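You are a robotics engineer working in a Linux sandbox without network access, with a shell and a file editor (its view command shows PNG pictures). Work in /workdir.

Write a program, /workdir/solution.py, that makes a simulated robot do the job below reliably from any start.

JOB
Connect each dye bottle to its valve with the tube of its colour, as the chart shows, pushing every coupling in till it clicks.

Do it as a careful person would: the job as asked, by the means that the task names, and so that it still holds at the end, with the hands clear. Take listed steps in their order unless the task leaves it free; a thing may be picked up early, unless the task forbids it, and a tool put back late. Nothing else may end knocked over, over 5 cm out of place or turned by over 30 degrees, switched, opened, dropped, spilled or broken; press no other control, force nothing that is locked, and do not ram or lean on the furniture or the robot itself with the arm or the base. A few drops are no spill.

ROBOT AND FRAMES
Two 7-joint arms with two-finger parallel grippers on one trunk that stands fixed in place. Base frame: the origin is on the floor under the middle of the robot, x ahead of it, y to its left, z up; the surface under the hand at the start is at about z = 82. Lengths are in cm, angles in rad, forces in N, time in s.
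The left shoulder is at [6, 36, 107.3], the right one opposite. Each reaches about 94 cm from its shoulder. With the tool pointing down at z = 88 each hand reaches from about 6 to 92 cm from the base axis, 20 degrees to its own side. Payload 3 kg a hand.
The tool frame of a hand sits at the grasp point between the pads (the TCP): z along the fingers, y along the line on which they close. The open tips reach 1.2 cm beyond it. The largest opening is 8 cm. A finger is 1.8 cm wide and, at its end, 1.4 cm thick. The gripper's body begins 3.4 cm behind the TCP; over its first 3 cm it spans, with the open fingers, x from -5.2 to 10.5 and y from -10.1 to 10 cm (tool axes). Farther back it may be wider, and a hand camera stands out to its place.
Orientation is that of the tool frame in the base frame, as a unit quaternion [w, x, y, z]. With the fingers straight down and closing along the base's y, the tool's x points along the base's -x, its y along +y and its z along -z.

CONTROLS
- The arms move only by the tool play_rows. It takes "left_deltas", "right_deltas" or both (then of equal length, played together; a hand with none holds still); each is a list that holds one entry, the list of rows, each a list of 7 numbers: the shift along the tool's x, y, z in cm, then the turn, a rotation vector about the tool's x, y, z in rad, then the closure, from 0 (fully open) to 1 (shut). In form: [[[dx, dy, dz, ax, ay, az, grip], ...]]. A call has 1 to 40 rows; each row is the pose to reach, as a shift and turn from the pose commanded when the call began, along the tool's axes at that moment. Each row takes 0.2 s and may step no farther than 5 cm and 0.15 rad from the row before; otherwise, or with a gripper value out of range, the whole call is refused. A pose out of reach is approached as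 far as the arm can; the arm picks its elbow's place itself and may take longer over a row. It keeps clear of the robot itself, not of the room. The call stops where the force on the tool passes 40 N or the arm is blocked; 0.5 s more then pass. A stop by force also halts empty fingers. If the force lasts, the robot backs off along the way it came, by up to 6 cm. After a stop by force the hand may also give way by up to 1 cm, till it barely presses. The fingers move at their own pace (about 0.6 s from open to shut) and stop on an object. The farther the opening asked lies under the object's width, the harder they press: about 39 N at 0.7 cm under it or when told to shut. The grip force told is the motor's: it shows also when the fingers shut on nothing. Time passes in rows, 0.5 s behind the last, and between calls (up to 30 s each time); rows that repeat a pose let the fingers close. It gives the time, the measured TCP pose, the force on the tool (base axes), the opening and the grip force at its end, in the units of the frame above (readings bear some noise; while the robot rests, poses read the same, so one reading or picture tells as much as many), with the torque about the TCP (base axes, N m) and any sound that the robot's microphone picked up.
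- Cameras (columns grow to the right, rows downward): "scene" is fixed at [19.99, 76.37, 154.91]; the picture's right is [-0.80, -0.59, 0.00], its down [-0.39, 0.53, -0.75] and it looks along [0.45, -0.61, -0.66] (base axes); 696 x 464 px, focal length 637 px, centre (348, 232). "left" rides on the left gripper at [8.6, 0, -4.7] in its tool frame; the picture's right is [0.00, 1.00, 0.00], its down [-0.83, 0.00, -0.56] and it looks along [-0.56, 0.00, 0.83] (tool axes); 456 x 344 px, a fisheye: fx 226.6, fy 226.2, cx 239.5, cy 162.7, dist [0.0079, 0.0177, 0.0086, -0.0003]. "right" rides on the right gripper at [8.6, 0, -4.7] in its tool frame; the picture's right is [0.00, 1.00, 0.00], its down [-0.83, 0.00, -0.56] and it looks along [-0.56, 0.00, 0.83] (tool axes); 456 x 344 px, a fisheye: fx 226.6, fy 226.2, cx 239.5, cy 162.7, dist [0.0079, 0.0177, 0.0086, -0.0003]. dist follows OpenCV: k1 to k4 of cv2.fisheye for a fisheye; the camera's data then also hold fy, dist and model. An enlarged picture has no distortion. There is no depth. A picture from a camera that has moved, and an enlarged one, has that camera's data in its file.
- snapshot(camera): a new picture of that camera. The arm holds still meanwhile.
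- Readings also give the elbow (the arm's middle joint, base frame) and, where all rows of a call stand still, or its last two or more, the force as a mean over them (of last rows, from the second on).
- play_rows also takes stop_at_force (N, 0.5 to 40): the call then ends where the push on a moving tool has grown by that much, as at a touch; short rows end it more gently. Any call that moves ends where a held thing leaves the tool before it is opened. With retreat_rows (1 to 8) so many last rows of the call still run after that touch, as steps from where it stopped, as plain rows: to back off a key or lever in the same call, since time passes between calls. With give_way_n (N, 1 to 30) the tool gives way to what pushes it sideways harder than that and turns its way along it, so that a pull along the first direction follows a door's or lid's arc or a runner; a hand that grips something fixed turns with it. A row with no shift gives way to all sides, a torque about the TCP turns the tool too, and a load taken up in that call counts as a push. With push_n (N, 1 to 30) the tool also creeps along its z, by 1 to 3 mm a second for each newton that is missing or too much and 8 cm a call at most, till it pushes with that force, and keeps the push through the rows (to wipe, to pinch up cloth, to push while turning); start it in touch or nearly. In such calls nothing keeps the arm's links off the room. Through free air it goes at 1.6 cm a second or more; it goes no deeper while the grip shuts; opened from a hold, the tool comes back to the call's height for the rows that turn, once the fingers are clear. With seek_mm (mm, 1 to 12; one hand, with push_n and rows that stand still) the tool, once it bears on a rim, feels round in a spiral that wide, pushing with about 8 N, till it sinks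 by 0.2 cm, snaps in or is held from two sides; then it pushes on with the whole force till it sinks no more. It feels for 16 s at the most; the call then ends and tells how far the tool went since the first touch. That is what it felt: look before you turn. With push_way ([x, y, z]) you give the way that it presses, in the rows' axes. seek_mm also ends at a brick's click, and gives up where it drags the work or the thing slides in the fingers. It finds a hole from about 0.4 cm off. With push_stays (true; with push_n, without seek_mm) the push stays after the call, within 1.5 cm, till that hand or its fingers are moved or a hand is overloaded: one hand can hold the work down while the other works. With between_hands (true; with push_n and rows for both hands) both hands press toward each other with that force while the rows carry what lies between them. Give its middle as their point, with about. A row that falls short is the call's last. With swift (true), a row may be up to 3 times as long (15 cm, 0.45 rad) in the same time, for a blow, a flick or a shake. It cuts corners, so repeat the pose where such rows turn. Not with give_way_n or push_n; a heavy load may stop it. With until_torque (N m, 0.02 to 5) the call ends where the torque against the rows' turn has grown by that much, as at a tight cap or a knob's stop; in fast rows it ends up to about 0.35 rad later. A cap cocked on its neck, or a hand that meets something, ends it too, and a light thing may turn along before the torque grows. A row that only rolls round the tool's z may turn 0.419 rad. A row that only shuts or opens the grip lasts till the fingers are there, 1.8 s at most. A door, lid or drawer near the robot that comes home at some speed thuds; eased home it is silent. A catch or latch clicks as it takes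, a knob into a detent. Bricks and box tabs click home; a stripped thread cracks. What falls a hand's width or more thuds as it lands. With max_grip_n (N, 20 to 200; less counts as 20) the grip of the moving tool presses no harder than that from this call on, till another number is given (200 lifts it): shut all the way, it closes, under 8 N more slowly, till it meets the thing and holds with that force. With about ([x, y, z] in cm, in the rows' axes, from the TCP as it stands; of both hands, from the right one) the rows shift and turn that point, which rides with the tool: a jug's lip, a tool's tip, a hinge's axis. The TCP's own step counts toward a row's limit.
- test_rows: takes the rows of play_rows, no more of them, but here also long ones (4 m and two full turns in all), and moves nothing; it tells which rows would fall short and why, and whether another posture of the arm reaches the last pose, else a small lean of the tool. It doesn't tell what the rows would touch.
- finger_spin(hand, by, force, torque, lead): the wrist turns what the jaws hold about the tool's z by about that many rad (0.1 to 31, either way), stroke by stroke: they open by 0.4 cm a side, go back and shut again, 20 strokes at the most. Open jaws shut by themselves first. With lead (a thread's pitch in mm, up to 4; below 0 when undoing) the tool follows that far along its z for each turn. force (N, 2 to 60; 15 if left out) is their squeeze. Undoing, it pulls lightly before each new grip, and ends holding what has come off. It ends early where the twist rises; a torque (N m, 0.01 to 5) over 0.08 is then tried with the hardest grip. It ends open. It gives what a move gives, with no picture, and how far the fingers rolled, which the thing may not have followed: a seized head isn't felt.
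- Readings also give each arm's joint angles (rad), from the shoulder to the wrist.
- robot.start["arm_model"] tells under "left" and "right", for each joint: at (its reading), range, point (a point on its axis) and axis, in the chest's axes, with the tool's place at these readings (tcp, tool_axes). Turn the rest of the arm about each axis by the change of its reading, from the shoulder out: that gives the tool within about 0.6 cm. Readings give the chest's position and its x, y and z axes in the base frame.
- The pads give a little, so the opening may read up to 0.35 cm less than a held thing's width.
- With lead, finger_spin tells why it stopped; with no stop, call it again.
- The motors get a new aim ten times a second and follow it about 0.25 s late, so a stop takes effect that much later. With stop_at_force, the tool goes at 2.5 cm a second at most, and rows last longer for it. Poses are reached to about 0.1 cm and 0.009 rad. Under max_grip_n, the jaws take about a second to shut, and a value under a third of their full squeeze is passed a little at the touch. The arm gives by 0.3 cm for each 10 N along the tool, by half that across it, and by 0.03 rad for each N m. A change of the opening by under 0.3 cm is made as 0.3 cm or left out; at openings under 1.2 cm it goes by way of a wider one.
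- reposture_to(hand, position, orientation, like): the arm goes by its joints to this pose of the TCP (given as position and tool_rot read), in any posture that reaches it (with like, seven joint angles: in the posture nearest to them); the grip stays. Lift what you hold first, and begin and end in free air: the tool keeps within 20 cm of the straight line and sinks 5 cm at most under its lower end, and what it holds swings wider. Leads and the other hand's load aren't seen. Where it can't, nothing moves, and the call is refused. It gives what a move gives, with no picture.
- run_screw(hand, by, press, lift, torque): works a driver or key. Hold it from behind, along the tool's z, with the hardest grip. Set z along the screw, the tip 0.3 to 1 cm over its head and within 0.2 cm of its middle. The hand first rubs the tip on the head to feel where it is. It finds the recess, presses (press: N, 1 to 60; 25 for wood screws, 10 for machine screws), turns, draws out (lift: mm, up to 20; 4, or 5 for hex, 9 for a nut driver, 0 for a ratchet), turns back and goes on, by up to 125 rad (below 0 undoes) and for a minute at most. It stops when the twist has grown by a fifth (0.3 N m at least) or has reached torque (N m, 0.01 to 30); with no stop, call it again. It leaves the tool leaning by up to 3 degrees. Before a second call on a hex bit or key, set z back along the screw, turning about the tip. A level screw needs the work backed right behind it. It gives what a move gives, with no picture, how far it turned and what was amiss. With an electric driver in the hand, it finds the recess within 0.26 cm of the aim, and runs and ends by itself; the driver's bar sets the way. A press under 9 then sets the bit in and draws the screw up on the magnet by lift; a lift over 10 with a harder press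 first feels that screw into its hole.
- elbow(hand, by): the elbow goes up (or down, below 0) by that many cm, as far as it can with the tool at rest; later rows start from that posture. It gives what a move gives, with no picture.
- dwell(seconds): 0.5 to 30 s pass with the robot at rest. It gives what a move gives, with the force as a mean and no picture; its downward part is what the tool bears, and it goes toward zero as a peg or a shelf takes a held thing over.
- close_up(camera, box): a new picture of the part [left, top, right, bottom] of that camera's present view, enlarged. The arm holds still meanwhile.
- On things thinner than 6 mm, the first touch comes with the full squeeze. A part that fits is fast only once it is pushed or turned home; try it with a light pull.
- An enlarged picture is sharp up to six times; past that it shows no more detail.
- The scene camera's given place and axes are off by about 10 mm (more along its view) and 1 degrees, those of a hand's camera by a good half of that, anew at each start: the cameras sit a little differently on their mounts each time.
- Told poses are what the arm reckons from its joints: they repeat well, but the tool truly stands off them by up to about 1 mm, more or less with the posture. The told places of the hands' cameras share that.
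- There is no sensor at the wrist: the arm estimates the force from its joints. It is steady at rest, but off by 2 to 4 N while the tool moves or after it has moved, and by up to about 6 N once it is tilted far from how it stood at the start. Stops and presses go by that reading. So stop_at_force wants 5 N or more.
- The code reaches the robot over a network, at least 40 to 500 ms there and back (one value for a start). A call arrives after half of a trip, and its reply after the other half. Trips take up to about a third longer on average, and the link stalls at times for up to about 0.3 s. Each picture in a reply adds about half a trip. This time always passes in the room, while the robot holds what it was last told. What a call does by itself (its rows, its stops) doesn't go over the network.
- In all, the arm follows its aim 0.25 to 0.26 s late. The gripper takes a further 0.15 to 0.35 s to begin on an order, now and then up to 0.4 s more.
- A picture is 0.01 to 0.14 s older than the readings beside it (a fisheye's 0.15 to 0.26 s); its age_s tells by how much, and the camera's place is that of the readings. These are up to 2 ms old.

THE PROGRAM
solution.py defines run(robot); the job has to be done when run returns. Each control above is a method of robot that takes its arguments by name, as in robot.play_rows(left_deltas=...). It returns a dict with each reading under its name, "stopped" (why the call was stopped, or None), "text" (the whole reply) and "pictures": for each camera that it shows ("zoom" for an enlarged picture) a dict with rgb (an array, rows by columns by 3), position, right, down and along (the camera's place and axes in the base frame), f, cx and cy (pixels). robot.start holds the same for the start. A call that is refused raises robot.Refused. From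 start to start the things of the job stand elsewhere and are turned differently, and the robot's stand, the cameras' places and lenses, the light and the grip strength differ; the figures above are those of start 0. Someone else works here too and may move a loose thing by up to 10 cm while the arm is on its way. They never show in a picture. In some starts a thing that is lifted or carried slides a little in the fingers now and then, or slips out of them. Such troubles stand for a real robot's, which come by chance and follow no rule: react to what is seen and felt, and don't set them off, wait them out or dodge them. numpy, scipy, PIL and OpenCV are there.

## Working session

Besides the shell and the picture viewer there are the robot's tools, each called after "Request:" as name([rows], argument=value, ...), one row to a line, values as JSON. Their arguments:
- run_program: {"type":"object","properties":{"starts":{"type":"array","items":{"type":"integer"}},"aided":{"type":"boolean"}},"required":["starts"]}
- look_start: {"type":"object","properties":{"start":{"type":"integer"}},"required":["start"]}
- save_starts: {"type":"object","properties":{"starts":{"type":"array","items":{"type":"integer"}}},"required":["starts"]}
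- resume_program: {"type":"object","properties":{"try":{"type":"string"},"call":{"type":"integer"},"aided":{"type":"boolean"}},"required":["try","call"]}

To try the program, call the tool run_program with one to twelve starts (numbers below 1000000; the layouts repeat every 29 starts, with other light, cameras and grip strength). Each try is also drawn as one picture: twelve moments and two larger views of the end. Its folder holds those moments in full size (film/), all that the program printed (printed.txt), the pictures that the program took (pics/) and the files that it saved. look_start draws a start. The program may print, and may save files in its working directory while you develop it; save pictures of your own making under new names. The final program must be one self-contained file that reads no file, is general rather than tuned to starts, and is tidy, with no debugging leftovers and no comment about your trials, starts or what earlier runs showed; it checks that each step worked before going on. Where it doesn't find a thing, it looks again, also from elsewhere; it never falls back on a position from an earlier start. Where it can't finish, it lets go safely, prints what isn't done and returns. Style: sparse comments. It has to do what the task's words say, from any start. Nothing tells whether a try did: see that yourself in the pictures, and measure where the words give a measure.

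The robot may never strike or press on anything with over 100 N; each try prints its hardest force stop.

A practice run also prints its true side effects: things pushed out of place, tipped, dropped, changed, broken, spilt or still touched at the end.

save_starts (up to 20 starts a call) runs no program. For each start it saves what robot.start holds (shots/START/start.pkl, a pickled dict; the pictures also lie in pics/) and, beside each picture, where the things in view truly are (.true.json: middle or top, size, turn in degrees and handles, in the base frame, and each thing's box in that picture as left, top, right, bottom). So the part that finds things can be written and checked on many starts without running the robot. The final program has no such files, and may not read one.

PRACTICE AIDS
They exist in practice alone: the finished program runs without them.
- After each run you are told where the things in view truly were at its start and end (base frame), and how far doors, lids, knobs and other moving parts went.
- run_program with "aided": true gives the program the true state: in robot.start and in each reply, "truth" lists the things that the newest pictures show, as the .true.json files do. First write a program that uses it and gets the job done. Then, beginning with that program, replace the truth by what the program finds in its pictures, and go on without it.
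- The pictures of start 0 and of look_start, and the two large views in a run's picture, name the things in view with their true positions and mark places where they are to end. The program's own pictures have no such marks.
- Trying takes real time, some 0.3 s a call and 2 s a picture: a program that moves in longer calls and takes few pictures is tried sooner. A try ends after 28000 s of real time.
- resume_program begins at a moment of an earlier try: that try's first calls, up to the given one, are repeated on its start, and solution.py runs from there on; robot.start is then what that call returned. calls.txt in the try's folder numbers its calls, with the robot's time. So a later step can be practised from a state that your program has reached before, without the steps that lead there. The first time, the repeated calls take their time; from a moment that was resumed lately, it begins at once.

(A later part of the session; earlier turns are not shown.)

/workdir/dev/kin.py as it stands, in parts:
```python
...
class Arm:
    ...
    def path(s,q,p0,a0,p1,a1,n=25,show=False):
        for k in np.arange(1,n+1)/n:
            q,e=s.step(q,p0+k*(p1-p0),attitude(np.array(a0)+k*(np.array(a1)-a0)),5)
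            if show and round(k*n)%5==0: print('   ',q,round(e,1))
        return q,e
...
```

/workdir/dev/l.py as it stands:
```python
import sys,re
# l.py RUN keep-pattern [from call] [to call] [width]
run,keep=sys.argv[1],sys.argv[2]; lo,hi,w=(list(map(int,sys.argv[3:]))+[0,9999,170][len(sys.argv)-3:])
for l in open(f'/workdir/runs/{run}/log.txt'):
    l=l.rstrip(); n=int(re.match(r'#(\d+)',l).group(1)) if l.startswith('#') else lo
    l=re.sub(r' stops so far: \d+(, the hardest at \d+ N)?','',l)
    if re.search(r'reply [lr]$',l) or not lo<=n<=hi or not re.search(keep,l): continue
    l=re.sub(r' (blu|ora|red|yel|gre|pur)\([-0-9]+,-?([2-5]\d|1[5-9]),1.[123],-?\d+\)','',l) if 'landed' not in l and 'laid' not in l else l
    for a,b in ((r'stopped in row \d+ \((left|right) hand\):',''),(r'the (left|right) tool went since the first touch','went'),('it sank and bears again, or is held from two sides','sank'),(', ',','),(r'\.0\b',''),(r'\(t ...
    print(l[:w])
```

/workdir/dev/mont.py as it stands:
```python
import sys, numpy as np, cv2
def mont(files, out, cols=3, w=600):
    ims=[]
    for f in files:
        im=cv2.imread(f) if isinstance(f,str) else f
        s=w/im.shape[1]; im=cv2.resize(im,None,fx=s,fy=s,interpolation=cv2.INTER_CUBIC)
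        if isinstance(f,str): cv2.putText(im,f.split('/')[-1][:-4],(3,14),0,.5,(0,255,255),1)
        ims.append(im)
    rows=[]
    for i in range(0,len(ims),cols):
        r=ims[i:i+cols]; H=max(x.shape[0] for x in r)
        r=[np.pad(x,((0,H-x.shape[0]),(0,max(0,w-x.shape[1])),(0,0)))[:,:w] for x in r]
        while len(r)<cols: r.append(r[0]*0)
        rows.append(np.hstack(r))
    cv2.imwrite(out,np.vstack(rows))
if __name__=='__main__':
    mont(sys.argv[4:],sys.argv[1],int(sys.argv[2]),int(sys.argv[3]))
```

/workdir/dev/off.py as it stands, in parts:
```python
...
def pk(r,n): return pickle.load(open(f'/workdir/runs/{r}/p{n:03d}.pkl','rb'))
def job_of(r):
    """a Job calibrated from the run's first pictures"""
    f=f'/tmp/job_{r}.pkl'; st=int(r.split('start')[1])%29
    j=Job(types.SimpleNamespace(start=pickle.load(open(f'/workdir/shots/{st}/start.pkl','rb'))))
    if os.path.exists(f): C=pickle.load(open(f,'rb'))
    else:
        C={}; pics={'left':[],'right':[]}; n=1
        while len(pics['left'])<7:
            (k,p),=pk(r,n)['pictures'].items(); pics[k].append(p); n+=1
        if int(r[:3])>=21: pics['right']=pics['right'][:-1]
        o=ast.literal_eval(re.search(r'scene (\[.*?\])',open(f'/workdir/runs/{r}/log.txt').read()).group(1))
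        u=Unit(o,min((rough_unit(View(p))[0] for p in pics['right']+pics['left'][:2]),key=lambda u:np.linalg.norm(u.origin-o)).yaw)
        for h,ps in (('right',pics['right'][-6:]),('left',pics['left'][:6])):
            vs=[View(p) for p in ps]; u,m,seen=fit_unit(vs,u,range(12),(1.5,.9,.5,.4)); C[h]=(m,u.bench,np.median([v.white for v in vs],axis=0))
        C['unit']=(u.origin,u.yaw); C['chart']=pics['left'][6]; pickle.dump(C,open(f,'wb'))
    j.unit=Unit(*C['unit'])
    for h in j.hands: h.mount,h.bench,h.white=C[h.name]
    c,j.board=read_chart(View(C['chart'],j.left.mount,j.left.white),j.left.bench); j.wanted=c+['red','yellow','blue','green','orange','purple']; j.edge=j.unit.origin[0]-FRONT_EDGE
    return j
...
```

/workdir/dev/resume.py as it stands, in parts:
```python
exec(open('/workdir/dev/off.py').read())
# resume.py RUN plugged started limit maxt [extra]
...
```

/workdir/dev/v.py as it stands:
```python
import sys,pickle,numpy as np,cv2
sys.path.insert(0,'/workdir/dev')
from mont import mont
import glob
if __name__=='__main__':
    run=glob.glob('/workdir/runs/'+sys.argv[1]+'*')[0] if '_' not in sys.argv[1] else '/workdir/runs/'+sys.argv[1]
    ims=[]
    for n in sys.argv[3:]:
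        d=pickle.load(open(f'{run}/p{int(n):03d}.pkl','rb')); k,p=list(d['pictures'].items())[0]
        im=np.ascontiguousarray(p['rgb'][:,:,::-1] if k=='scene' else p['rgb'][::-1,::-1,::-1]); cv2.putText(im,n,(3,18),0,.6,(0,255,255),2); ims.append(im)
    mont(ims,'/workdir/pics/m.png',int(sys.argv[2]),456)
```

```bash
cd /workdir; echo == 101; python dev/l.py 030_start101 . 585 640 230 | grep -v "reply [lr] heard" | head -24; echo == 103; python dev/l.py 030_start103 "ADVANCE|PLUGGED|TROUBLE|track|gauge|push|pressed|landed|laid|rough|hold " 0 600 170 | sed -n 1,75p
```

```text
== 101
#590 p103 t1162 posture left [1.122,-1.162,-.866,2.569,-.904,1.408,.712] [-.016,-.681,-.009,2.649,-.007,.972,-.021] [.02,-.03,.03]
#590 p103 t1162 PLUGGED 5 ora(-12,-25,.8,-57)
#592 p103 t1165 survey right [-9.04,-25.15,17.39]
#593 p104 t1165 seen orange [41.87,-38.13,83.02] [.55,-.84,-.04] [-12.69,-24.99,-1.52] 0 False [0,0] TRUE ([42.1,-38.5,82.7],-57,0)
#593 p104 t1165 ADVANCE orange 10 right 0 0 TRUE ([53.3,-23.6,84.6],1,-1) ([42.1,-38.5,82.7],-57,0)
#596 p105 t1170 near orange [41.85,-37.95,82.86] [.54,-.84,-.01] .98 TRUE ([42.1,-38.5,82.7],-57,0)
#599 p105 t1176 touch right 0 0 [-1,.37,0] 2.92 [-.01,.06,.79] [-1.166,-.054,1.073,2.847,-1.206,.258,2.065]
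#602 p105 t1180 touch right 0 0 [-1,.37,0] 2.92 [-.01,.05,.79] [-1.166,-.054,1.072,2.847,-1.206,.258,2.065]
#602 p105 t1180 TROUBLE the fingers don't get down to the orange tube ora(-12,-25,.8,-57) [[-.014,-.682,-.01,2.649,-.007,.972,-.021],[-1.166,-.054,1.072,2.847,-1.206,.258,2.065]]
#610 p105 t1187 TROUBLE the right hand can't reach [ 41.5 -37.4 94. ] ora(-12,-25,.8,-57) [[-.014,-.682,-.01,2.649,-.007,.972,-.021],[-1.166,-.054,1.072,2.847,-1.206,.258,2.065]]
#618 p105 t1194 TROUBLE the right hand can't reach [ 41.5 -37.4 94. ] ora(-12,-25,.8,-57) [[-.014,-.682,-.01,2.649,-.007,.972,-.021],[-1.166,-.054,1.072,2.847,-1.206,.258,2.065]]
#626 p105 t1201 TROUBLE the right hand can't reach [ 41.5 -37.4 94. ] ora(-12,-25,.8,-57) [[-.014,-.682,-.01,2.649,-.007,.972,-.021],[-1.166,-.054,1.072,2.847,-1.206,.258,2.065]]
#634 p105 t1208 TROUBLE the right hand can't reach [ 41.5 -37.4 94. ] ora(-12,-25,.8,-57) [[-.014,-.682,-.01,2.649,-.007,.972,-.021],[-1.166,-.054,1.072,2.847,-1.206,.258,2.065]]
== 103
#1 p0 t2 rough [64.5,1.5,84.6] .87
#36 p16 t55 ADVANCE yellow 0 left 0 1.54 TRUE ([68.4,23.7,83.2],0,0) ([68.4,19.7,83.2],0,0)
#51 p18 t88 landed [-12.02,-1.63,10.15] [-1.05,.25,0] blu(4,34,1.1,0) blu(4,38,1.1,0) gre(7,-38,1.1,0) gre(8,-34,1.1,0) ora(4,26,1.1,0) ora(4,30,1.1,0) red(7,-26,1.1,0) r
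#53 p19 t91 track [-.05,-.01,0] -.02 [0,2,3,4,5,9,10,11] 12 4 False
#55 p20 t93 gauge yellow [57.91,10.26,92.86] [.97,0,-.25] .83 [.75,-.04,-.61] [1,0,-.01] 1.3 TRUE ([58.2,10.3,92.7],1,15)
#61 p20 t109 hold [-.14,.01,.01] [1.4,-1.8,27.9] [2.51,-1.18,-1.976,1.908,-1.833,.429,-.171]
#64 p20 t119 pressed [.77,.06,.02] [-12.5,2.6,2.2] yellow [61.52,12.58,85.37] TRUE ([62.6,12.5,84.6],0,1)
#65 p20 t121 push 21 False ['snap'] [.51,-.04,.01] [-11.2,2.7,-2.1] yellow [62.03,12.54,85.38] TRUE ([63.1,12.5,84.6],0,1)
#75 p21 t142 PLUGGED 0 yel(-12,-4,.6,-57)
#78 p22 t145 ADVANCE yellow 7 left 0 0 TRUE ([63.1,12.5,84.6],0,1) ([52.1,-2.5,82.7],-57,0)
#90 p25 t168 track [.05,.02,0] -.15 [1,3,4,5,6,7,9,10,11] 11 6 False
#92 p26 t170 gauge yellow [57.74,6.17,92.52] [.87,-.01,-.5] .53 [.74,0,-.88] [.99,0,-.14] 1.3 TRUE ([58.1,6.2,92.5],-3,22)
#92 p26 t170 TROUBLE the yellow coupling sits badly in the fingers yel(-6,4,10.4,-3) [[.073,.339,.473,2.03,-.209,.822,.663],[-.094,-.616,-.218,2.599,-.084,.948,-.241]]
#103 p28 t190 laid [-6,-2.5,-.9] blu(4,34,1.1,0) blu(4,38,1.1,0) gre(7,-38,1.1,0) gre(8,-34,1.1,0) ora(4,26,1.1,0) ora(4,30,1.1,0) red(8,-26,1.1,0) red(8,-30,1.1,0) yel(-
#107 p29 t201 track [0,-.02,0] -.09 [1,2,3,4,5,6,7,8,9,10,11] 11 6 False
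#109 p30 t203 ADVANCE yellow 7 left 0 .03 TRUE ([63.1,12.5,84.6],0,1) ([59.4,-.6,82.8],-25,4)
#121 p33 t224 track [0,0,0] -.07 [1,2,3,4,5,6,7,9,10,11] 11 6 False
#123 p34 t226 gauge yellow [57.42,6.13,92.82] [.86,-.01,-.51] .64 [.4,-.01,-.71] [.99,-.01,-.14] 1.32 TRUE ([57.9,6.1,92.7],-4,24)
#129 p34 t243 hold [.04,.03,-.02] [1.6,-.3,27.7] [2.307,-1.454,-1.798,1.991,-1.937,.642,-.346]
#132 p34 t252 pressed [-.24,0,-.05] [-7.7,0,-1.6] yellow [69.11,8.29,91.54] TRUE ([70.2,8.2,91],1,-6)
#133 p34 t256 pressed [-.25,-.09,0] [-9.4,1.6,-.1] yellow [69.1,8.2,91.59] TRUE ([70.2,8.2,91],1,-6)
#137 p34 t266 pressed [-.26,0,.16] [-9.5,2.7,-.4] yellow [69.09,8.29,91.75] TRUE ([70.2,8.3,91.2],2,-6)
#138 p34 t270 pressed [-.24,-.08,.27] [-8.9,1.6,-.2] yellow [69.11,8.21,91.86] TRUE ([70.2,8.2,91.3],1,-6)
#142 p34 t279 pressed [.04,-.04,-.46] [-8.1,1.2,-4.9] yellow [69.39,8.25,91.13] TRUE ([70.4,8.2,90.6],2,-6)
#143 p34 t284 pressed [.39,-.02,-.44] [-9.8,2.3,-4.3] yellow [69.74,8.26,91.15] TRUE ([70.8,8.2,90.6],2,-6)
#144 p34 t286 push 21 False [] [.02,0,.01] [-20,3.6,-4.2] yellow [69.76,8.26,91.16] TRUE ([70.8,8.2,90.6],2,-5)
#145 p34 t288 push 23 False [] [.65,-.07,.11] [-21.5,2.3,-3.8] yellow [70.39,8.19,91.26] TRUE ([71.4,8.1,90.7],1,-4)
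#146 p34 t291 push 23 False [] [.74,-.09,.11] [-22.4,1.9,-1.7] yellow [70.48,8.17,91.26] TRUE ([71.5,8.1,90.7],1,-4)
#147 p34 t293 push None True [] [.85,-.07,.1] [-2.4,.3,.8] yellow [70.59,8.19,91.25] TRUE ([71.6,8.1,90.7],1,-4)
#156 p35 t311 track [.52,.24,0] -2.42 [1,2,3,4,5,6,7,9,10,11] 11 6 False
#158 p36 t313 gauge yellow [58.09,6.6,93.02] [.86,-.07,-.5] .74 [.26,-.02,-.62] [.99,-.03,-.14] 1.32 TRUE ([58.7,6.6,92.7],-7,26)
#164 p36 t329 hold [-.02,-.04,-.01] [2.4,0,26.5] [2.311,-1.461,-1.789,1.991,-1.965,.67,-.29]
#167 p36 t338 pressed [-.02,-.06,-.28] [-8.4,0,-4] yellow [70.25,8.24,91.24] TRUE ([71.3,8.2,90.7],0,-4)
#168 p36 t342 pressed [.23,-.07,-.27] [-9.7,1.2,-4] yellow [70.5,8.22,91.25] TRUE ([71.5,8.2,90.7],0,-4)
#169 p36 t344 push 21 False [] [.33,-.02,.02] [-14.7,1.8,-3.7] yellow [70.83,8.19,91.27] TRUE ([71.9,8.1,90.7],0,-3)
#170 p36 t346 push 23 False [] [.85,-.05,.15] [-20.7,1.2,-3.4] yellow [71.35,8.13,91.4] TRUE ([72.4,8.1,90.8],-1,-1)
#171 p36 t350 push 23 False [] [.96,-.04,.14] [-22.8,1.8,-1.7] yellow [71.46,8.14,91.39] TRUE ([72.5,8.1,90.8],-1,-1)
#172 p36 t351 push None True [] [1.14,-.03,.14] [-2.9,2,1.3] yellow [71.64,8.14,91.39] TRUE ([72.7,8,90.8],-1,-1)
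#181 p37 t371 track [.66,.32,0] -5.22 [1,2,3,4,5,6,7,9,10,11] 11 6 False
#183 p38 t373 gauge yellow [59.01,7.25,93.09] [.87,-.1,-.49] .93 [.19,-.01,-.55] [.99,-.02,-.13] 1.32 TRUE ([59.6,7.2,92.6],-10,28)
#189 p38 t389 hold [-.05,.01,-.02] [2,.4,27.3] [2.428,-1.164,-1.965,1.953,-1.895,.443,-.08]
#192 p38 t398 pressed [.24,-.03,-.07] [-9.9,1.9,.6] yellow [71.56,8.27,91.39] TRUE ([72.6,8.2,90.8],-4,-1)
#193 p38 t402 pressed [.29,-.02,-.06] [-9.6,1.3,.9] yellow [71.61,8.27,91.4] TRUE ([72.6,8.1,90.8],-4,-1)
#194 p38 t404 push 21 False ['snap'] [.49,.02,.01] [-11.3,2.2,-.8] yellow [72.1,8.25,91.41] TRUE ([73.1,8.1,90.8],-4,-1)
#204 p39 t425 PLUGGED 7
#208 p40 t432 ADVANCE green 1 right 0 .9 TRUE ([71.6,-31.9,83.2],0,0) ([71.5,-35.9,83.2],0,0)
#223 p42 t463 landed [-13.12,-5.96,10.07] [-.93,.25,0] blu(0,37,1.1,0) blu(0,33,1.1,0) gre(-13,-7,12,-53) gre(-14,-10,.6,-51) ora(0,29,1.1,0) ora(1,25,1.1,0) red(9,-26,1.
#225 p43 t466 track [-.19,-.07,-.07] -5.44 [1,3,4,5,6,10,11] 10 3 False
#227 p44 t468 gauge green [58.65,7.17,92.92] [.96,-.1,-.26] .89 [.1,-.07,-.62] [1,-.01,-.01] 1.3 TRUE ([59.3,7.2,92.7],-5,15)
#234 p44 t484 pressed [.6,.05,-.04] [-6.7,-.5,1.6] green [63.66,9,85.27] TRUE ([64.4,9,84.6],-5,0)
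#245 p46 t507 track [.19,.12,.07] -5.32 [3,4,5,8,9,10] 10 5 False
#256 p48 t529 hold [-.07,-.02,0] [3.2,2.3,26.4] [2.325,-1.463,-1.78,1.99,-2.018,.707,-.201]
#257 p48 t531 push 21 False [] [.16,-.02,.05] [-19.3,6.6,-.9] green [63.73,9.08,85.47] TRUE ([64.5,8.9,84.6],-5,0)
#258 p48 t533 push 23 False ['snap'] [.75,.02,.03] [-19.7,7.3,0] green [64.32,9.06,85.45] TRUE ([65.1,8.9,84.6],-5,0)
#268 p49 t554 PLUGGED 1 gre(-14,-10,.6,-72)
#273 p50 t564 ADVANCE green 9 right 0 .09 TRUE ([65.1,8.9,84.6],-6,0) ([50.9,-6.3,82.7],-72,0)
#285 p53 t585 track [-.03,-.13,-.07] -6.01 [3,4,5,6,8,9,11] 9 6 False
#287 p54 t588 gauge green [58.5,-1.18,92.67] [.92,-.1,-.37] .95 [.76,-.04,-.68] [1,0,0] 1.3 TRUE ([59.1,-1.1,92.5],-5,21)
#294 p54 t605 hold [.02,.03,-.01] [-5.6,4,26.4] [2.152,-1.457,-1.859,1.991,-1.445,.431,-.981]
#297 p54 t614 pressed [.59,.15,-.01] [-10.2,3.2,1.3] green [70.59,-.15,91.55] TRUE ([72,-.2,90.9],-6,2)
#298 p54 t616 push 21 False ['snap'] [.55,-.02,.02] [-12.7,3,2.1] green [71.13,-.23,91.57] TRUE ([72.5,-.2,90.9],-6,2)
#309 p55 t638 PLUGGED 9
#312 p56 t642 ADVANCE red 2 right 0 .9 TRUE ([71.6,-23.9,83.2],0,0) ([71.6,-27.9,83.2],0,0)
#327 p58 t673 landed [-13.3,-9.98,10.11] [-.94,.24,0] blu(0,33,1.2,0) blu(-1,37,1.2,0) ora(0,29,1.2,0) ora(1,25,1.2,0) red(-13,-11,12.1,-54) red(-15,-14,.7,-54)
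#329 p59 t675 track [0,.02,0] -5.97 [2,4,5,6,11] 8 3 False
#331 p60 t677 gauge red [58.57,3,92.94] [.97,-.1,-.24] .82 [.23,-.05,-.61] [1,0,.01] 1.3 TRUE ([59.2,3,92.8],-5,14)
#338 p60 t694 pressed [.62,.08,-.05] [-9.6,.4,2.2] red [63.35,4.87,85.25] TRUE ([64.2,4.8,84.6],-6,1)
#349 p62 t719 track [0,0,.07] -5.97 [] 8 0 False
#351 p63 t721 track [0,0,.07] -5.97 [] 8 1 False
#353 p64 t724 track [0,0,.07] -5.97 [] 8 0 False
#355 p65 t726 track [0,0,.07] -5.97 [] 8 1 False
#357 p66 t729 track [-2.81,-12.92,.07] 30 [] 8 2 True
#359 p67 t732 track [-6.31,-11.92,.07] 27 [] 8 1 True
#361 p68 t735 track [-4.31,-16.42,.07] 24 [] 8 0 True
#363 p69 t738 track [-8.31,-9.42,.07] 30 [] 8 1 True
```

```bash
cd /workdir && python dev/l.py 030_start103 . 336 350 200; python dev/l.py 030_start103 TROUBLE 340 380 300; python dev/v.py 030_start103 4 26 36 59 61 62 64 66 68; sed -n '338,349p' runs/030_start103/calls.txt
```

```text
#336 p60 t686 aim [-.1,.24,0] red [62.08,4.92,85.34] socket [65.53,4.51,84.59] [.101,.777,.634,1.716,-.899,.759,1.314] TRUE ([62.9,4.8,84.7],-6,1)
#337 p60 t690 in [.29,.05,-.04] [3.8,2.6,-.3] red [63.02,4.87,85.26] TRUE ([63.9,4.8,84.6],-6,0)
#338 p60 t694 pressed [.62,.08,-.05] [-9.6,.4,2.2] red [63.35,4.87,85.25] TRUE ([64.2,4.8,84.6],-6,1)
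#347 p61 t713 posture right [-.501,-.637,.173,2.595,.19,.983,-.438] [-.098,-.639,-.188,2.597,-.091,.972,-.215] [.03,-.01,.03]
#349 p62 t719 track [0,0,.07] -5.97 [] 8 0 False
#363 p69 t738 TROUBLE the unit is not where it was gre(-8,-11,2.6,41) gre(4,-11,8.8,41) red(-18,-21,-21.3,75) red(-6,-15,2.5,38) yel(-11,-9,2.6,43) yel(-2,-5,8.8,42) [[.138,.065,.286,2.239,-.251,.518,.515],[-.098,-.641,-.188,2.599,-.091,.97,-.215]]
338 694.0 s play_rows
339 695.0 s play_rows
340 697.1 s play_rows
341 698.7 s play_rows
342 702.3 s play_rows
343 704.4 s play_rows
344 704.7 s snapshot
345 705.9 s play_rows
346 710.5 s play_rows
347 712.8 s reposture_to
348 718.6 s play_rows
349 718.8 s snapshot
```

View /workdir/pics/m.png

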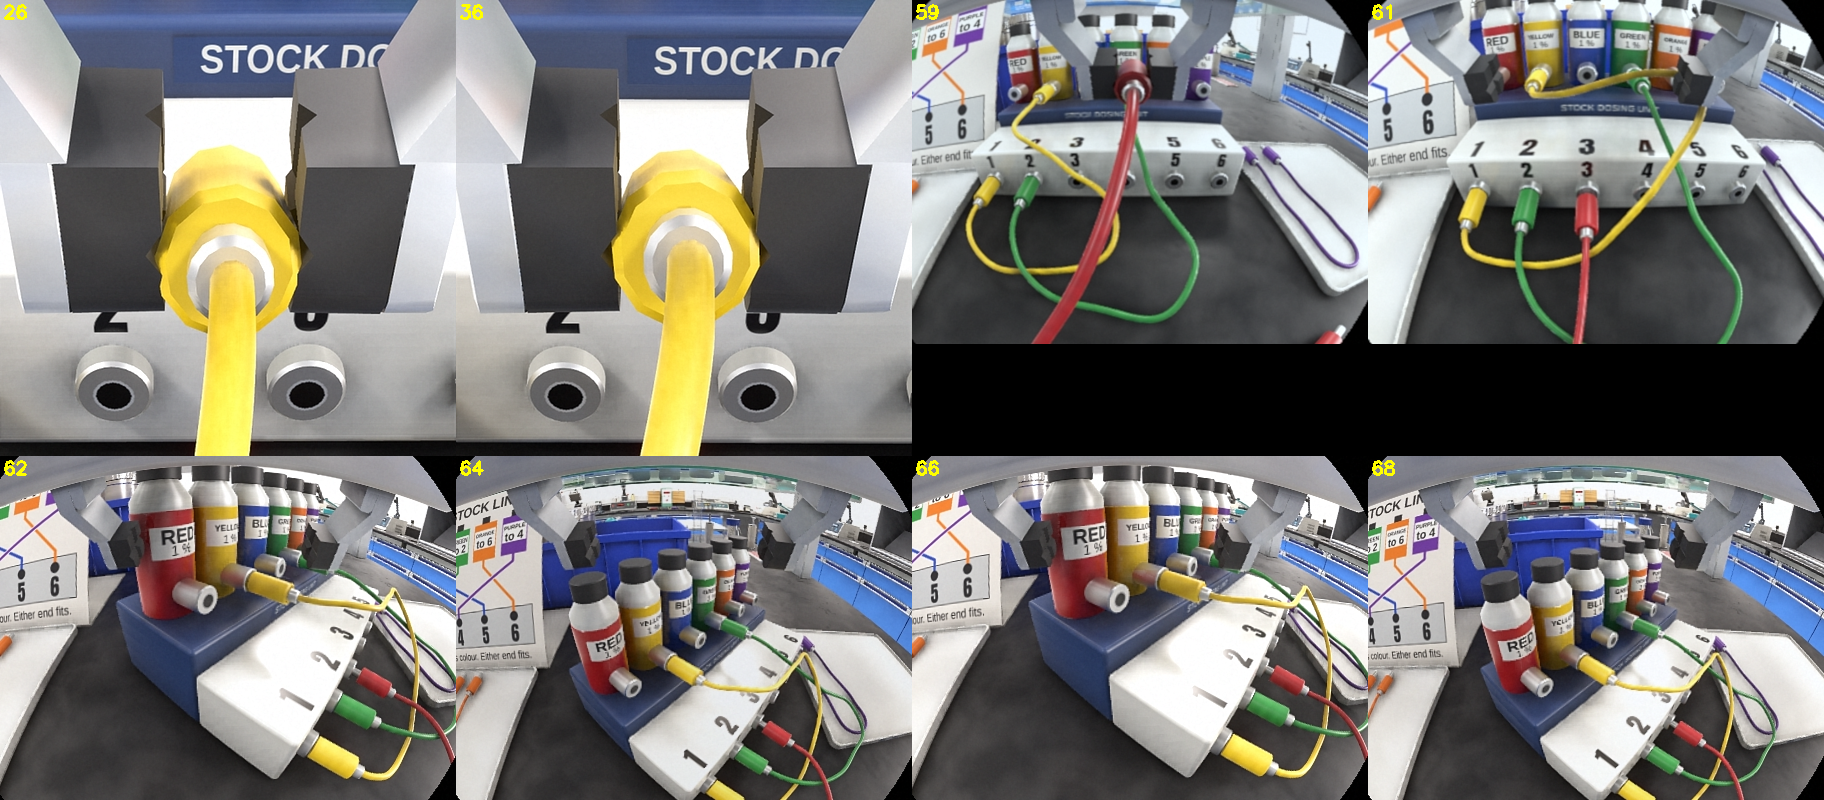

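```bash
cd /workdir && grep -H "SNAG" runs/0[23]*/log.txt | cut -c6-70; cat > /tmp/t45.py <<'EOF'
exec(open('/workdir/dev/off.py').read())
ims=[]
L=[('030_start103',61)]
for r in sorted(glob.glob('/workdir/runs/0[23]*_*')):
    if os.path.exists(r+'/log.txt'):
        for l in open(r+'/log.txt'):
            m=re.match(r'#\d+ p(\d+) t\d+ SNAG \S+ 3',l)
            if m: L.append((os.path.basename(r),int(m.group(1))))
for r,n in L[:6]:
    (k,p),=pk(r,n)['pictures'].items(); im=p['rgb'][::-1,::-1,::-1][10:200,40:400]
    im=cv2.resize(np.ascontiguousarray(im),None,fx=2.5,fy=2.5,interpolation=cv2.INTER_CUBIC); cv2.putText(im,f'{r} {n}',(3,18),0,.6,(0,255,255),2); ims.append(im)
while len(ims)%2: ims.append(ims[0]*0)
cv2.imwrite('/workdir/pics/m.png',np.vstack([np.hstack(ims[i:i+2]) for i in range(0,len(ims),2)]))
EOF
python /tmp/t45.py
```

```text
(no output)
```

View /workdir/pics/m.png

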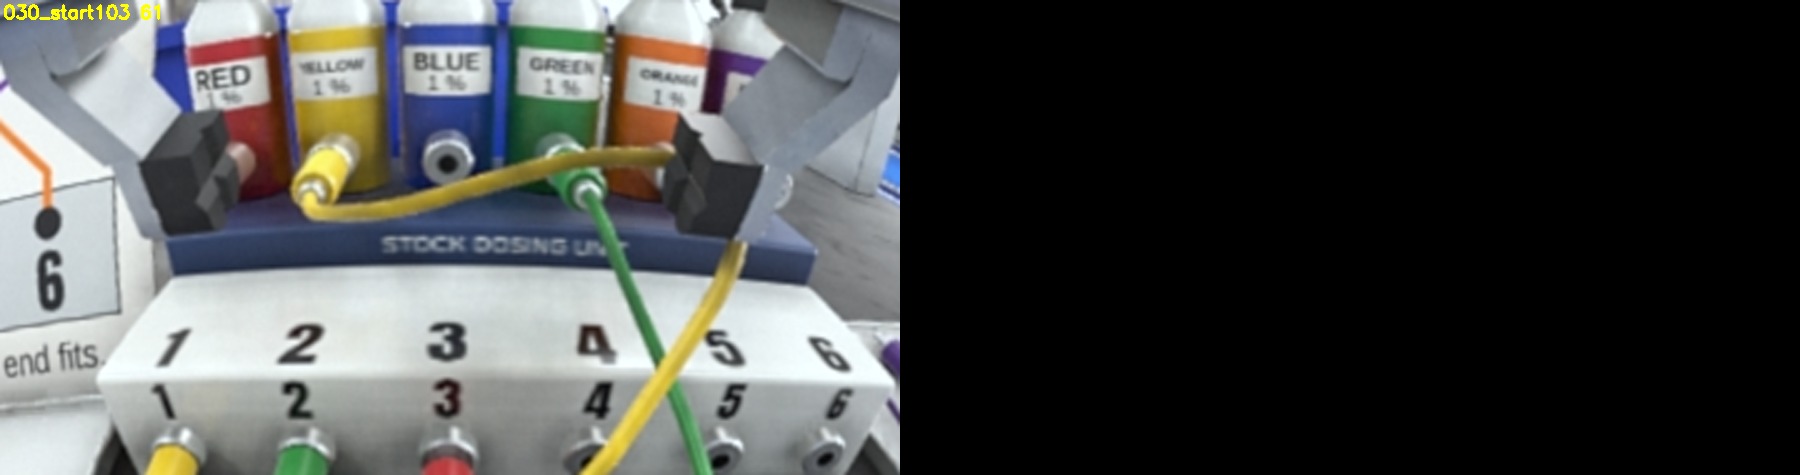

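```bash
cd /workdir && grep -n "^#60[0-9] " runs/030_start101/log.txt | cut -c1-330 | head -8; echo == 102; python dev/l.py 030_start102 "ADVANCE|PLUGGED|TROUBLE|gauge|push|pressed|landed|laid|inside|touch|width|spot|near" 440 800 150 | sed 's/TRUE.*(\(.*\))$/T \1/' | head -90
```

```text
274:#602 p105 t1180 touch right 0 0.0 [-1.0, 0.37, 0.0] 2.92 [-0.01, 0.05, 0.79] [-1.166, -0.054, 1.072, 2.847, -1.206, 0.258, 2.065]
275:#602 p105 t1180 TROUBLE the fingers don't get down to the orange tube ora(-12,-25,0.8,-57) [[-0.014, -0.682, -0.01, 2.649, -0.007, 0.972, -0.021], [-1.166, -0.054, 1.072, 2.847, -1.206, 0.258, 2.065]]
== 102
#448 p79 t825 inside 4 blue [57.16,-9.66,84.8] [1,-.01,0] .98 [.6,-.22,.11] T [57.5,-9.4,84.6],0,1
#451 p79 t830 width 1.3
#458 p80 t844 push 21 False ['snap'] [.69,.01,0] [-15.5,1,.4] blue [57.38,-9.56,85.57] T [58.1,-9.4,84.7],-2,2
#468 p81 t864 PLUGGED 4 blu(-12,-22,.6,-57) red(7,11,8.7,0) yel(-2,11,2.5,0)
#471 p82 t867 ADVANCE blue 8 right 0 .9 T [46.5,-24.6,82.7],-57,0
#474 p83 t872 near blue [46.27,-24.51,82.96] [.54,-.84,-.02] .94 T [46.5,-24.6,82.7],-57,0
#477 p83 t878 touch right 0 0 [-1,.36,0] 2.92 [.02,0,-.21] [-1.47,-.424,1.972,2.709,.115,.244,1.422]
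#478 p83 t880 width 1.3
#485 p86 t890 gauge blue [52.28,-3.44,93.05] [.91,.01,-.41] .8 [.1,-.1,-.63] [1,.03,-.05] 1.3 T [53,-3.3,92.7],-3,20
#489 p86 t900 pressed [-.49,.12,-.01] [-7.2,-2.8,0] blue [64.35,-1.21,91.59] T [65.2,-1.1,91],-2,-4
#490 p86 t904 pressed [-.16,.22,-.31] [-7.2,1.7,-4.2] blue [64.68,-1.11,91.29] T [65.6,-1.1,90.7],-2,-3
#494 p86 t912 pressed [-.48,.04,.4] [-8.8,-1.1,-.2] blue [64.36,-1.29,92] T [65.2,-1.2,91.4],-2,-3
#495 p86 t917 pressed [-.49,-.02,.4] [-8.2,-1.4,1.6] blue [64.35,-1.35,92] T [65.3,-1.3,91.4],-2,-3
#499 p86 t925 pressed [.24,.21,-.28] [-6.4,1.3,-.9] blue [65.08,-1.13,91.32] T [65.9,-1.1,90.7],-2,-3
#500 p86 t929 pressed [.26,.21,-.28] [-7.2,.5,-2] blue [65.1,-1.13,91.32] T [66,-1.1,90.7],-2,-3
#504 p86 t938 pressed [-.29,.21,-.21] [-7.7,1.6,-5.6] blue [64.55,-1.12,91.39] T [65.4,-1.1,90.7],-2,-2
#505 p86 t942 pressed [.24,.23,-.22] [-7.4,-.9,-6.8] blue [65.08,-1.11,91.38] T [66,-1.1,90.7],-2,-2
#509 p86 t950 pressed [-.44,-.21,.29] [-9.1,-1.4,-.1] blue [64.4,-1.54,91.89] T [65.3,-1.5,91.2],-2,-1
#510 p86 t954 pressed [-.46,-.28,.32] [-9,-1.2,1.2] blue [64.38,-1.61,91.92] T [65.3,-1.5,91.3],-2,-1
#518 p88 t963 gauge blue [52.41,-3.52,92.95] [.87,-.01,-.5] .84 [.18,-.15,-.73] [.99,0,-.14] 1.33 T [53,-3.3,92.7],-3,23
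#522 p88 t974 pressed [-.4,.14,.02] [-10.1,-3.2,1.3] blue [64.35,-1.14,91.69] T [65.3,-1,91.1],0,-6
#523 p88 t978 pressed [-.37,.06,.13] [-9,-1.1,1.8] blue [64.38,-1.22,91.8] T [65.3,-1.1,91.2],0,-7
#527 p88 t986 pressed [-.35,.09,.24] [-8.1,-2.9,1.6] blue [64.4,-1.19,91.91] T [65.3,-1.1,91.3],0,-6
#528 p88 t990 pressed [-.35,.09,.23] [-6.7,-.1,.4] blue [64.4,-1.19,91.9] T [65.3,-1.1,91.3],0,-7
#532 p88 t998 pressed [-.34,.07,-.26] [-8.6,-2.6,-.6] blue [64.41,-1.21,91.41] T [65.3,-1.1,90.9],0,-7
#533 p88 t1002 pressed [-.32,.08,-.25] [-8.7,-2.3,-1.5] blue [64.43,-1.21,91.42] T [65.4,-1.1,90.8],0,-6
#537 p88 t1010 pressed [-.37,.41,.02] [-8.8,-3,1.8] blue [64.39,-.87,91.69] T [65.3,-.8,91.1],0,-7
#538 p88 t1014 pressed [-.36,.44,.04] [-9.2,-1.2,1.2] blue [64.4,-.84,91.71] T [65.3,-.8,91.1],0,-7
#542 p88 t1023 pressed [-.36,-.14,-.05] [-7.6,-.8,-.4] blue [64.39,-1.42,91.62] T [65.3,-1.3,91.1],0,-7
#543 p88 t1027 pressed [-.35,-.19,.1] [-9.1,-2.9,1.5] blue [64.4,-1.47,91.77] T [65.3,-1.4,91.2],0,-7
#545 p88 t1029 TROUBLE the blue coupling doesn't find its socket blu(4,2,9,0) [[-.086,-.621,-.195,2.606,-.068,.962,-.216],[-1.616,-.723,2.204,2.044,.6
#550 p89 t1034 spot [-4,-23.5,-.9] .46
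#558 p90 t1055 laid [-4,-23.5,-.9] blu(-3,-24,1.1,-37) ora(4,26,1.1,1) ora(4,30,1.1,1)
#566 p92 t1073 ADVANCE blue 8 right 0 .9 T [55.4,-26.9,83.2],-37,1
#569 p93 t1078 near blue [55.21,-27.02,83.34] [.81,-.59,-.01] .95 T [55.4,-26.9,83.2],-37,1
#572 p93 t1083 touch right 0 0 [-.63,.37,0] 2.92 [.03,-.05,-.08] [-.01,.269,.157,2.449,-1.101,.332,1.808]
#573 p93 t1085 width 1.3
#580 p96 t1095 gauge blue [52.25,-3.44,93.09] [.91,.01,-.42] .82 [-.06,-.09,-.65] [1,.03,-.05] 1.3 T [52.8,-3.3,92.7],-8,21
#584 p96 t1106 pressed [-.02,.22,-.24] [-7.3,2.2,-2.5] blue [65.1,-1.13,91.39] T [65.7,-1.1,90.7],-1,-3
#585 p96 t1110 pressed [.31,.23,-.18] [-7.7,1.4,-3.5] blue [65.43,-1.13,91.45] T [66,-1.1,90.7],-2,-2
#589 p96 t1119 pressed [-.38,-.09,.38] [-9.5,-1.9,2.4] blue [64.74,-1.44,92.01] T [65.3,-1.4,91.3],-3,-1
#590 p96 t1123 pressed [-.35,-.09,.38] [-7.2,-1.5,.2] blue [64.77,-1.44,92.01] T [65.4,-1.4,91.3],-3,-2
#594 p96 t1132 pressed [.38,.25,-.17] [-8.5,.1,.6] blue [65.5,-1.11,91.46] T [66.1,-1,90.7],-2,-1
#595 p96 t1136 pressed [.42,.22,-.14] [-7.4,1.2,.9] blue [65.54,-1.14,91.49] T [66.2,-1,90.7],-2,-1
#608 p99 t1158 inside 8 blue [65.8,-1.03,90.98] [1,-.03,.02] .96 [.65,.04,.03] T [66.1,-1.1,90.7],-1,-2
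#611 p99 t1164 width 1.27
#618 p100 t1178 push 21 False ['snap'] [.6,0,.03] [-10,-2,-2.1] blue [65.76,-1.01,91.84] T [66.7,-1.1,90.8],0,-1
#628 p101 t1196 PLUGGED 8
#631 p102 t1200 ADVANCE orange 5 left 0 .93 T [63.5,22.5,83.2],1,0
#634 p103 t1203 near orange [63.26,26.48,83.44] [1,.01,.01] 1 T [63.6,26.4,83.2],1,0
#637 p103 t1208 touch left 0 0 [.01,.26,0] 2.92 [.03,.03,-.2] [-.201,.438,.309,2.257,-.623,.257,.663]
#638 p103 t1210 width 1.3
#646 p104 t1232 landed [-12.47,-22.57,10.01] [-1.06,.25,0] ora(-12,-23,12,-61) ora(-14,-24,.6,-54)
#650 p106 t1236 gauge orange [52.34,-11.3,93.2] [.97,-.02,-.23] .86 [.31,.09,-.5] [1,0,.02] 1.3 T [52.7,-11.4,92.9],-1,14
#657 p106 t1251 pressed [.5,.05,-.05] [-8.6,3.8,-.3] orange [56.53,-13.57,85.29] T [57.2,-13.6,84.6],-1,0
#658 p106 t1256 pressed [.65,0,-.06] [-7.4,1.8,-.8] orange [56.68,-13.62,85.28] T [57.4,-13.6,84.6],-1,0
#670 p109 t1276 inside 5 orange [55.84,-13.99,84.51] [.96,-.16,-.23] .85 [-.98,-.16,-.18] T [56.6,-13.7,83.7],-10,7
#673 p109 t1282 width .22
#673 p109 t1282 TROUBLE the orange tube is not in the fingers as it should be ora(-13,-25,.6,-59) ora(-3,-10,.8,-9) [[-.168,-.607,-.122,2.601,-.017,.9
#685 p112 t1303 inside 5 orange [55.64,-13.94,84.56] [.93,-.14,-.35] .49 [-1.22,-.13,-.12] T [56.8,-13.7,83.2],-10,13
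#685 p112 t1303 TROUBLE the orange coupling is no longer in its socket ora(-13,-25,.6,-59) ora(-3,-10,1.1,-10) [[-.168,-.607,-.122,2.601,-.017,.955,-.
#692 p114 t1314 ADVANCE orange 5 right 0 1.5 T [46.2,-27.7,82.7],-59,0
#695 p115 t1318 near orange [45.89,-27.49,83.07] [.5,-.86,-.01] .94 T [46.2,-27.7,82.7],-59,0
#698 p115 t1324 touch right 0 0 [-1.04,.24,0] 2.92 [-.03,.02,-.34] [-.627,.173,.796,2.667,-.929,.428,2.063]
#699 p115 t1326 width 1.3
#706 p118 t1336 gauge orange [52.86,-12.21,93.11] [.98,.01,-.21] .78 [.46,-.18,-.51] [1,0,.04] 1.3 T [53.3,-12,92.9],0,13
#718 p118 t1362 pressed [.4,.12,.05] [-10.4,-.3,-.8] orange [56.85,-13.88,85.37] T [57.7,-13.7,84.7],0,2
#719 p118 t1364 push 21 False [] [.24,.01,.02] [-19.1,-1.6,-.5] orange [57.09,-13.87,85.39] T [57.9,-13.7,84.7],1,2
#720 p118 t1366 push 23 False ['snap'] [.91,-.05,.03] [-21.2,-.8,1] orange [57.76,-13.93,85.4] T [58.5,-13.7,84.7],0,2
#730 p119 t1386 PLUGGED 5 ora(-2,-11,.8,-28)
#747 p126 t1416 ADVANCE orange 10 right 8 4.81 T [58.5,-13.7,84.6],0,1
#750 p127 t1423 spot [6,-26.5,-.9] .32
#755 p127 t1434 touch right 8 1.27 [0,.38,0] 2.6 [.04,0,-.28] [-.415,.735,.075,1.744,.281,.323,-.621]
#756 p127 t1436 width 0
#756 p127 t1436 TROUBLE the orange tube is not in the fingers as it should be ora(-2,-11,.8,-28) [[-.077,-.63,-.192,2.611,-.079,.96,-.208],[-.415,.738
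#781 p136 t1479 ADVANCE orange 10 right 8 6.51 T [58.5,-13.7,84.6],0,1
#784 p137 t1486 spot [6,-26.5,-.9] .32
#789 p137 t1497 touch right 8 .07 [1.92,.38,0] 2.6 [.04,.02,-.26] [.517,.162,.035,2.595,.895,.471,-2.19]
#790 p137 t1499 width .22
#792 p137 t1503 TROUBLE the right hand can't be lifted: the force on the tool changed by as much as was asked
#797 p138 t1511 spot [6,-26.5,-.9] .32
```

```bash
cd /workdir && echo == 107; python dev/l.py 030_start107 "ADVANCE|PLUGGED|TROUBLE|push|pressed|laid|inside|width|pop|GONE|crossed \.[1-9]" 380 860 140 | sed 's/TRUE.*(\(.*\))$/T \1/; s/ \[\[.*//' | grep -v "inside \(0\|1\|2\|6\|7\|8\|9\) " | head -64; python dev/v.py 030_start102 4 105 107 108 109 113 120 126 136
```

```text
== 107
#389 p70 t754 PLUGGED 3 pur(-9,-11,.7,-85)
#392 p71 t757 ADVANCE purple 11 right 0 .57
#399 p72 t770 width 1.33
#415 p75 t805 pressed [.63,.06,-.06] [-9.8,1.2,-1.1] purple [74.73,-13.66,91.62]
#416 p75 t806 push 21 False ['snap'] [.55,.01,.02] [-16.1,1.4,-4.4] purple [75.28,-13.66,91.64]
#426 p76 t826 PLUGGED 11
#430 p77 t833 ADVANCE blue 4 left 0 .9 T [72.2,32.6,83.2],-1,0
#440 p78 t849 width 1.29
#461 p82 t893 pressed [.62,-.01,-.03] [-8,3.7,2.5] blue [66.84,-9.33,85.93] T [67.7,-9.2,84.6],0,1
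#474 p85 t916 inside 4 blue [67.34,-9.14,84.65] [1,0,.02] 1 [.66,-.07,.07] T [67.7,-9.2,84.6],-1,1
#477 p85 t922 width 1.33
#484 p86 t938 push 21 False ['snap'] [.68,0,-.03] [-19.3,-7.2,.7] blue [67.52,-9.22,85.43] T [68.3,-9.2,84.6],-2,1
#494 p87 t959 PLUGGED 4 blu(-12,-21,.7,-55)
#497 p88 t962 ADVANCE blue 8 right 0 .9 T [57.1,-23.7,82.7],-55,0
#504 p89 t976 width 1.33
#515 p92 t998 pressed [.53,.07,-.06] [-8,1.6,-1.3] blue [75.22,-.94,91.62] T [76.2,-1,90.8],-1,1
#516 p92 t1002 pressed [.61,.06,-.06] [-7.9,1.4,-1.6] blue [75.3,-.95,91.62] T [76.3,-1,90.8],-1,1
#532 p95 t1031 width 1.33
#539 p96 t1046 push 21 False ['snap'] [.58,0,.02] [-15.8,2.7,1.3] blue [75.79,-.97,91.67] T [76.8,-1,90.7],-1,-2
#549 p97 t1065 PLUGGED 8
#552 p98 t1069 ADVANCE orange 5 left 0 .9 T [71.9,24.6,83.2],-1,0
#559 p99 t1080 width 1.29
#578 p102 t1123 pressed [.37,.04,.01] [-7,2.2,.7] orange [66.37,-13.48,85.64] T [67.3,-13.4,84.7],-1,2
#579 p102 t1127 pressed [.41,.04,0] [-9,4.2,.7] orange [66.41,-13.49,85.63] T [67.4,-13.4,84.7],-1,2
#593 p106 t1152 inside 5 orange [65.94,-13.25,84.52] [.97,-.02,-.25] .75 [-.65,.1,-.07] T [66.9,-13.3,83.7],0,10
#593 p106 t1152 TROUBLE the orange coupling is no longer in its socket ora(-12,-27,.7,-58) ora(-2,-10,1.7,0)
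#601 p109 t1165 ADVANCE orange 5 right 0 1.81 T [57.2,-29.7,82.7],-58,0
#610 p110 t1180 TROUBLE the fingers don't get down to the orange tube ora(-12,-27,.7,-58) ora(-2,-10,1.7,0)
#623 p113 t1207 ADVANCE orange 5 left 0 3.69 T [57.2,-29.7,82.7],-58,0
#630 p114 t1219 width 1.36
#645 p117 t1245 pressed [.8,-.15,.1] [-8.6,1.4,3.4] orange [65.99,-13.56,86.41] T [67.1,-13.6,84.2],-7,61
#657 p120 t1266 inside 5 orange [65.25,-12.91,84.56] [1,-.07,-.01] .06 [-.05,-.03,-.02] T [65.7,-9.5,83],4,15
#657 p120 t1266 TROUBLE the orange coupling is no longer in its socket ora(-10,-27,.7,-67) ora(-2,-7,1,4)
#665 p122 t1281 ADVANCE orange 5 right 0 2.39 T [57.1,-29.3,82.7],-67,0
#674 p123 t1293 TROUBLE the fingers don't get down to the orange tube ora(-10,-27,.7,-67) ora(-3,-7,.9,4)
#686 p126 t1318 ADVANCE orange 5 left 8.04 3.68 T [57.1,-29.3,82.7],-67,0
#694 p127 t1332 width .24
#704 p128 t1353 laid [-14.02,-22.54,-.9] ora(-6,-22,.8,-13) ora(-9,-32,.7,-29)
#711 p130 t1366 ADVANCE orange 5 right 0 .9 T [57.4,-33.5,82.7],-29,0
#718 p131 t1377 width 1.33
#737 p134 t1414 pressed [.64,.07,-.03] [-10.6,-2,1.4] orange [65.54,-12.91,85.13] T [66.5,-13,84.6],-5,1
#738 p134 t1416 push 21 False ['snap'] [.62,-.03,-.05] [-16.4,-2.9,.4] orange [66.16,-12.99,85.08] T [67.1,-13,84.6],-4,0
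#748 p135 t1436 PLUGGED 5 ora(-9,-29,.7,-59)
#750 p135 t1439 reply r heard: pop,thud
#751 p136 t1439 ADVANCE orange 10 right 0 2.87 T [57,-30.2,82.7],-71,0
#760 p137 t1455 TROUBLE the fingers don't get down to the orange tube ora(-9,-28,.7,-71)
#779 p147 t1476 inside 3 purple [67.31,-4.63,84.64] [1,-.02,-.06] 1 [1.21,-.05,.06]
#780 p148 t1476 inside 4 blue [66.99,-8.79,84.65] [1,-.07,-.03] 1 [1.24,-.03,.07] T [67.3,-8.9,84.7],-4,2
#781 p149 t1476 inside 5 orange [66.8,-12.98,84.66] [1,-.09,-.02] .93 [1.38,-.02,.07] T [67,-13,84.7],-5,2
#783 p151 t1476 inside 11 purple [74.69,-13.6,90.78] [1,-.08,0] 0 [1,0,0]
#783 p151 t1476 GONE 11
#787 p153 t1482 ADVANCE purple 11 right 0 1.81
#797 p154 t1498 width 0
#797 p154 t1498 TROUBLE the purple tube is not in the fingers as it should be ora(-10,-28,.7,-71)
#809 p157 t1520 ADVANCE purple 11 right 0 2.41
#816 p158 t1536 width .61
#816 p158 t1536 TROUBLE the purple tube is not in the fingers as it should be ora(-10,-28,.7,-71)
#828 p161 t1559 ADVANCE purple 11 right 0 3.26
#838 p162 t1576 width 0
#838 p162 t1576 TROUBLE the purple tube is not in the fingers as it should be ora(-10,-28,.7,-71)
#850 p165 t1597 ADVANCE purple 11 right 0 3.47
#860 p166 t1614 width 0
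#860 p166 t1614 TROUBLE the purple tube is not in the fingers as it should be ora(-10,-28,.7,-71)
```

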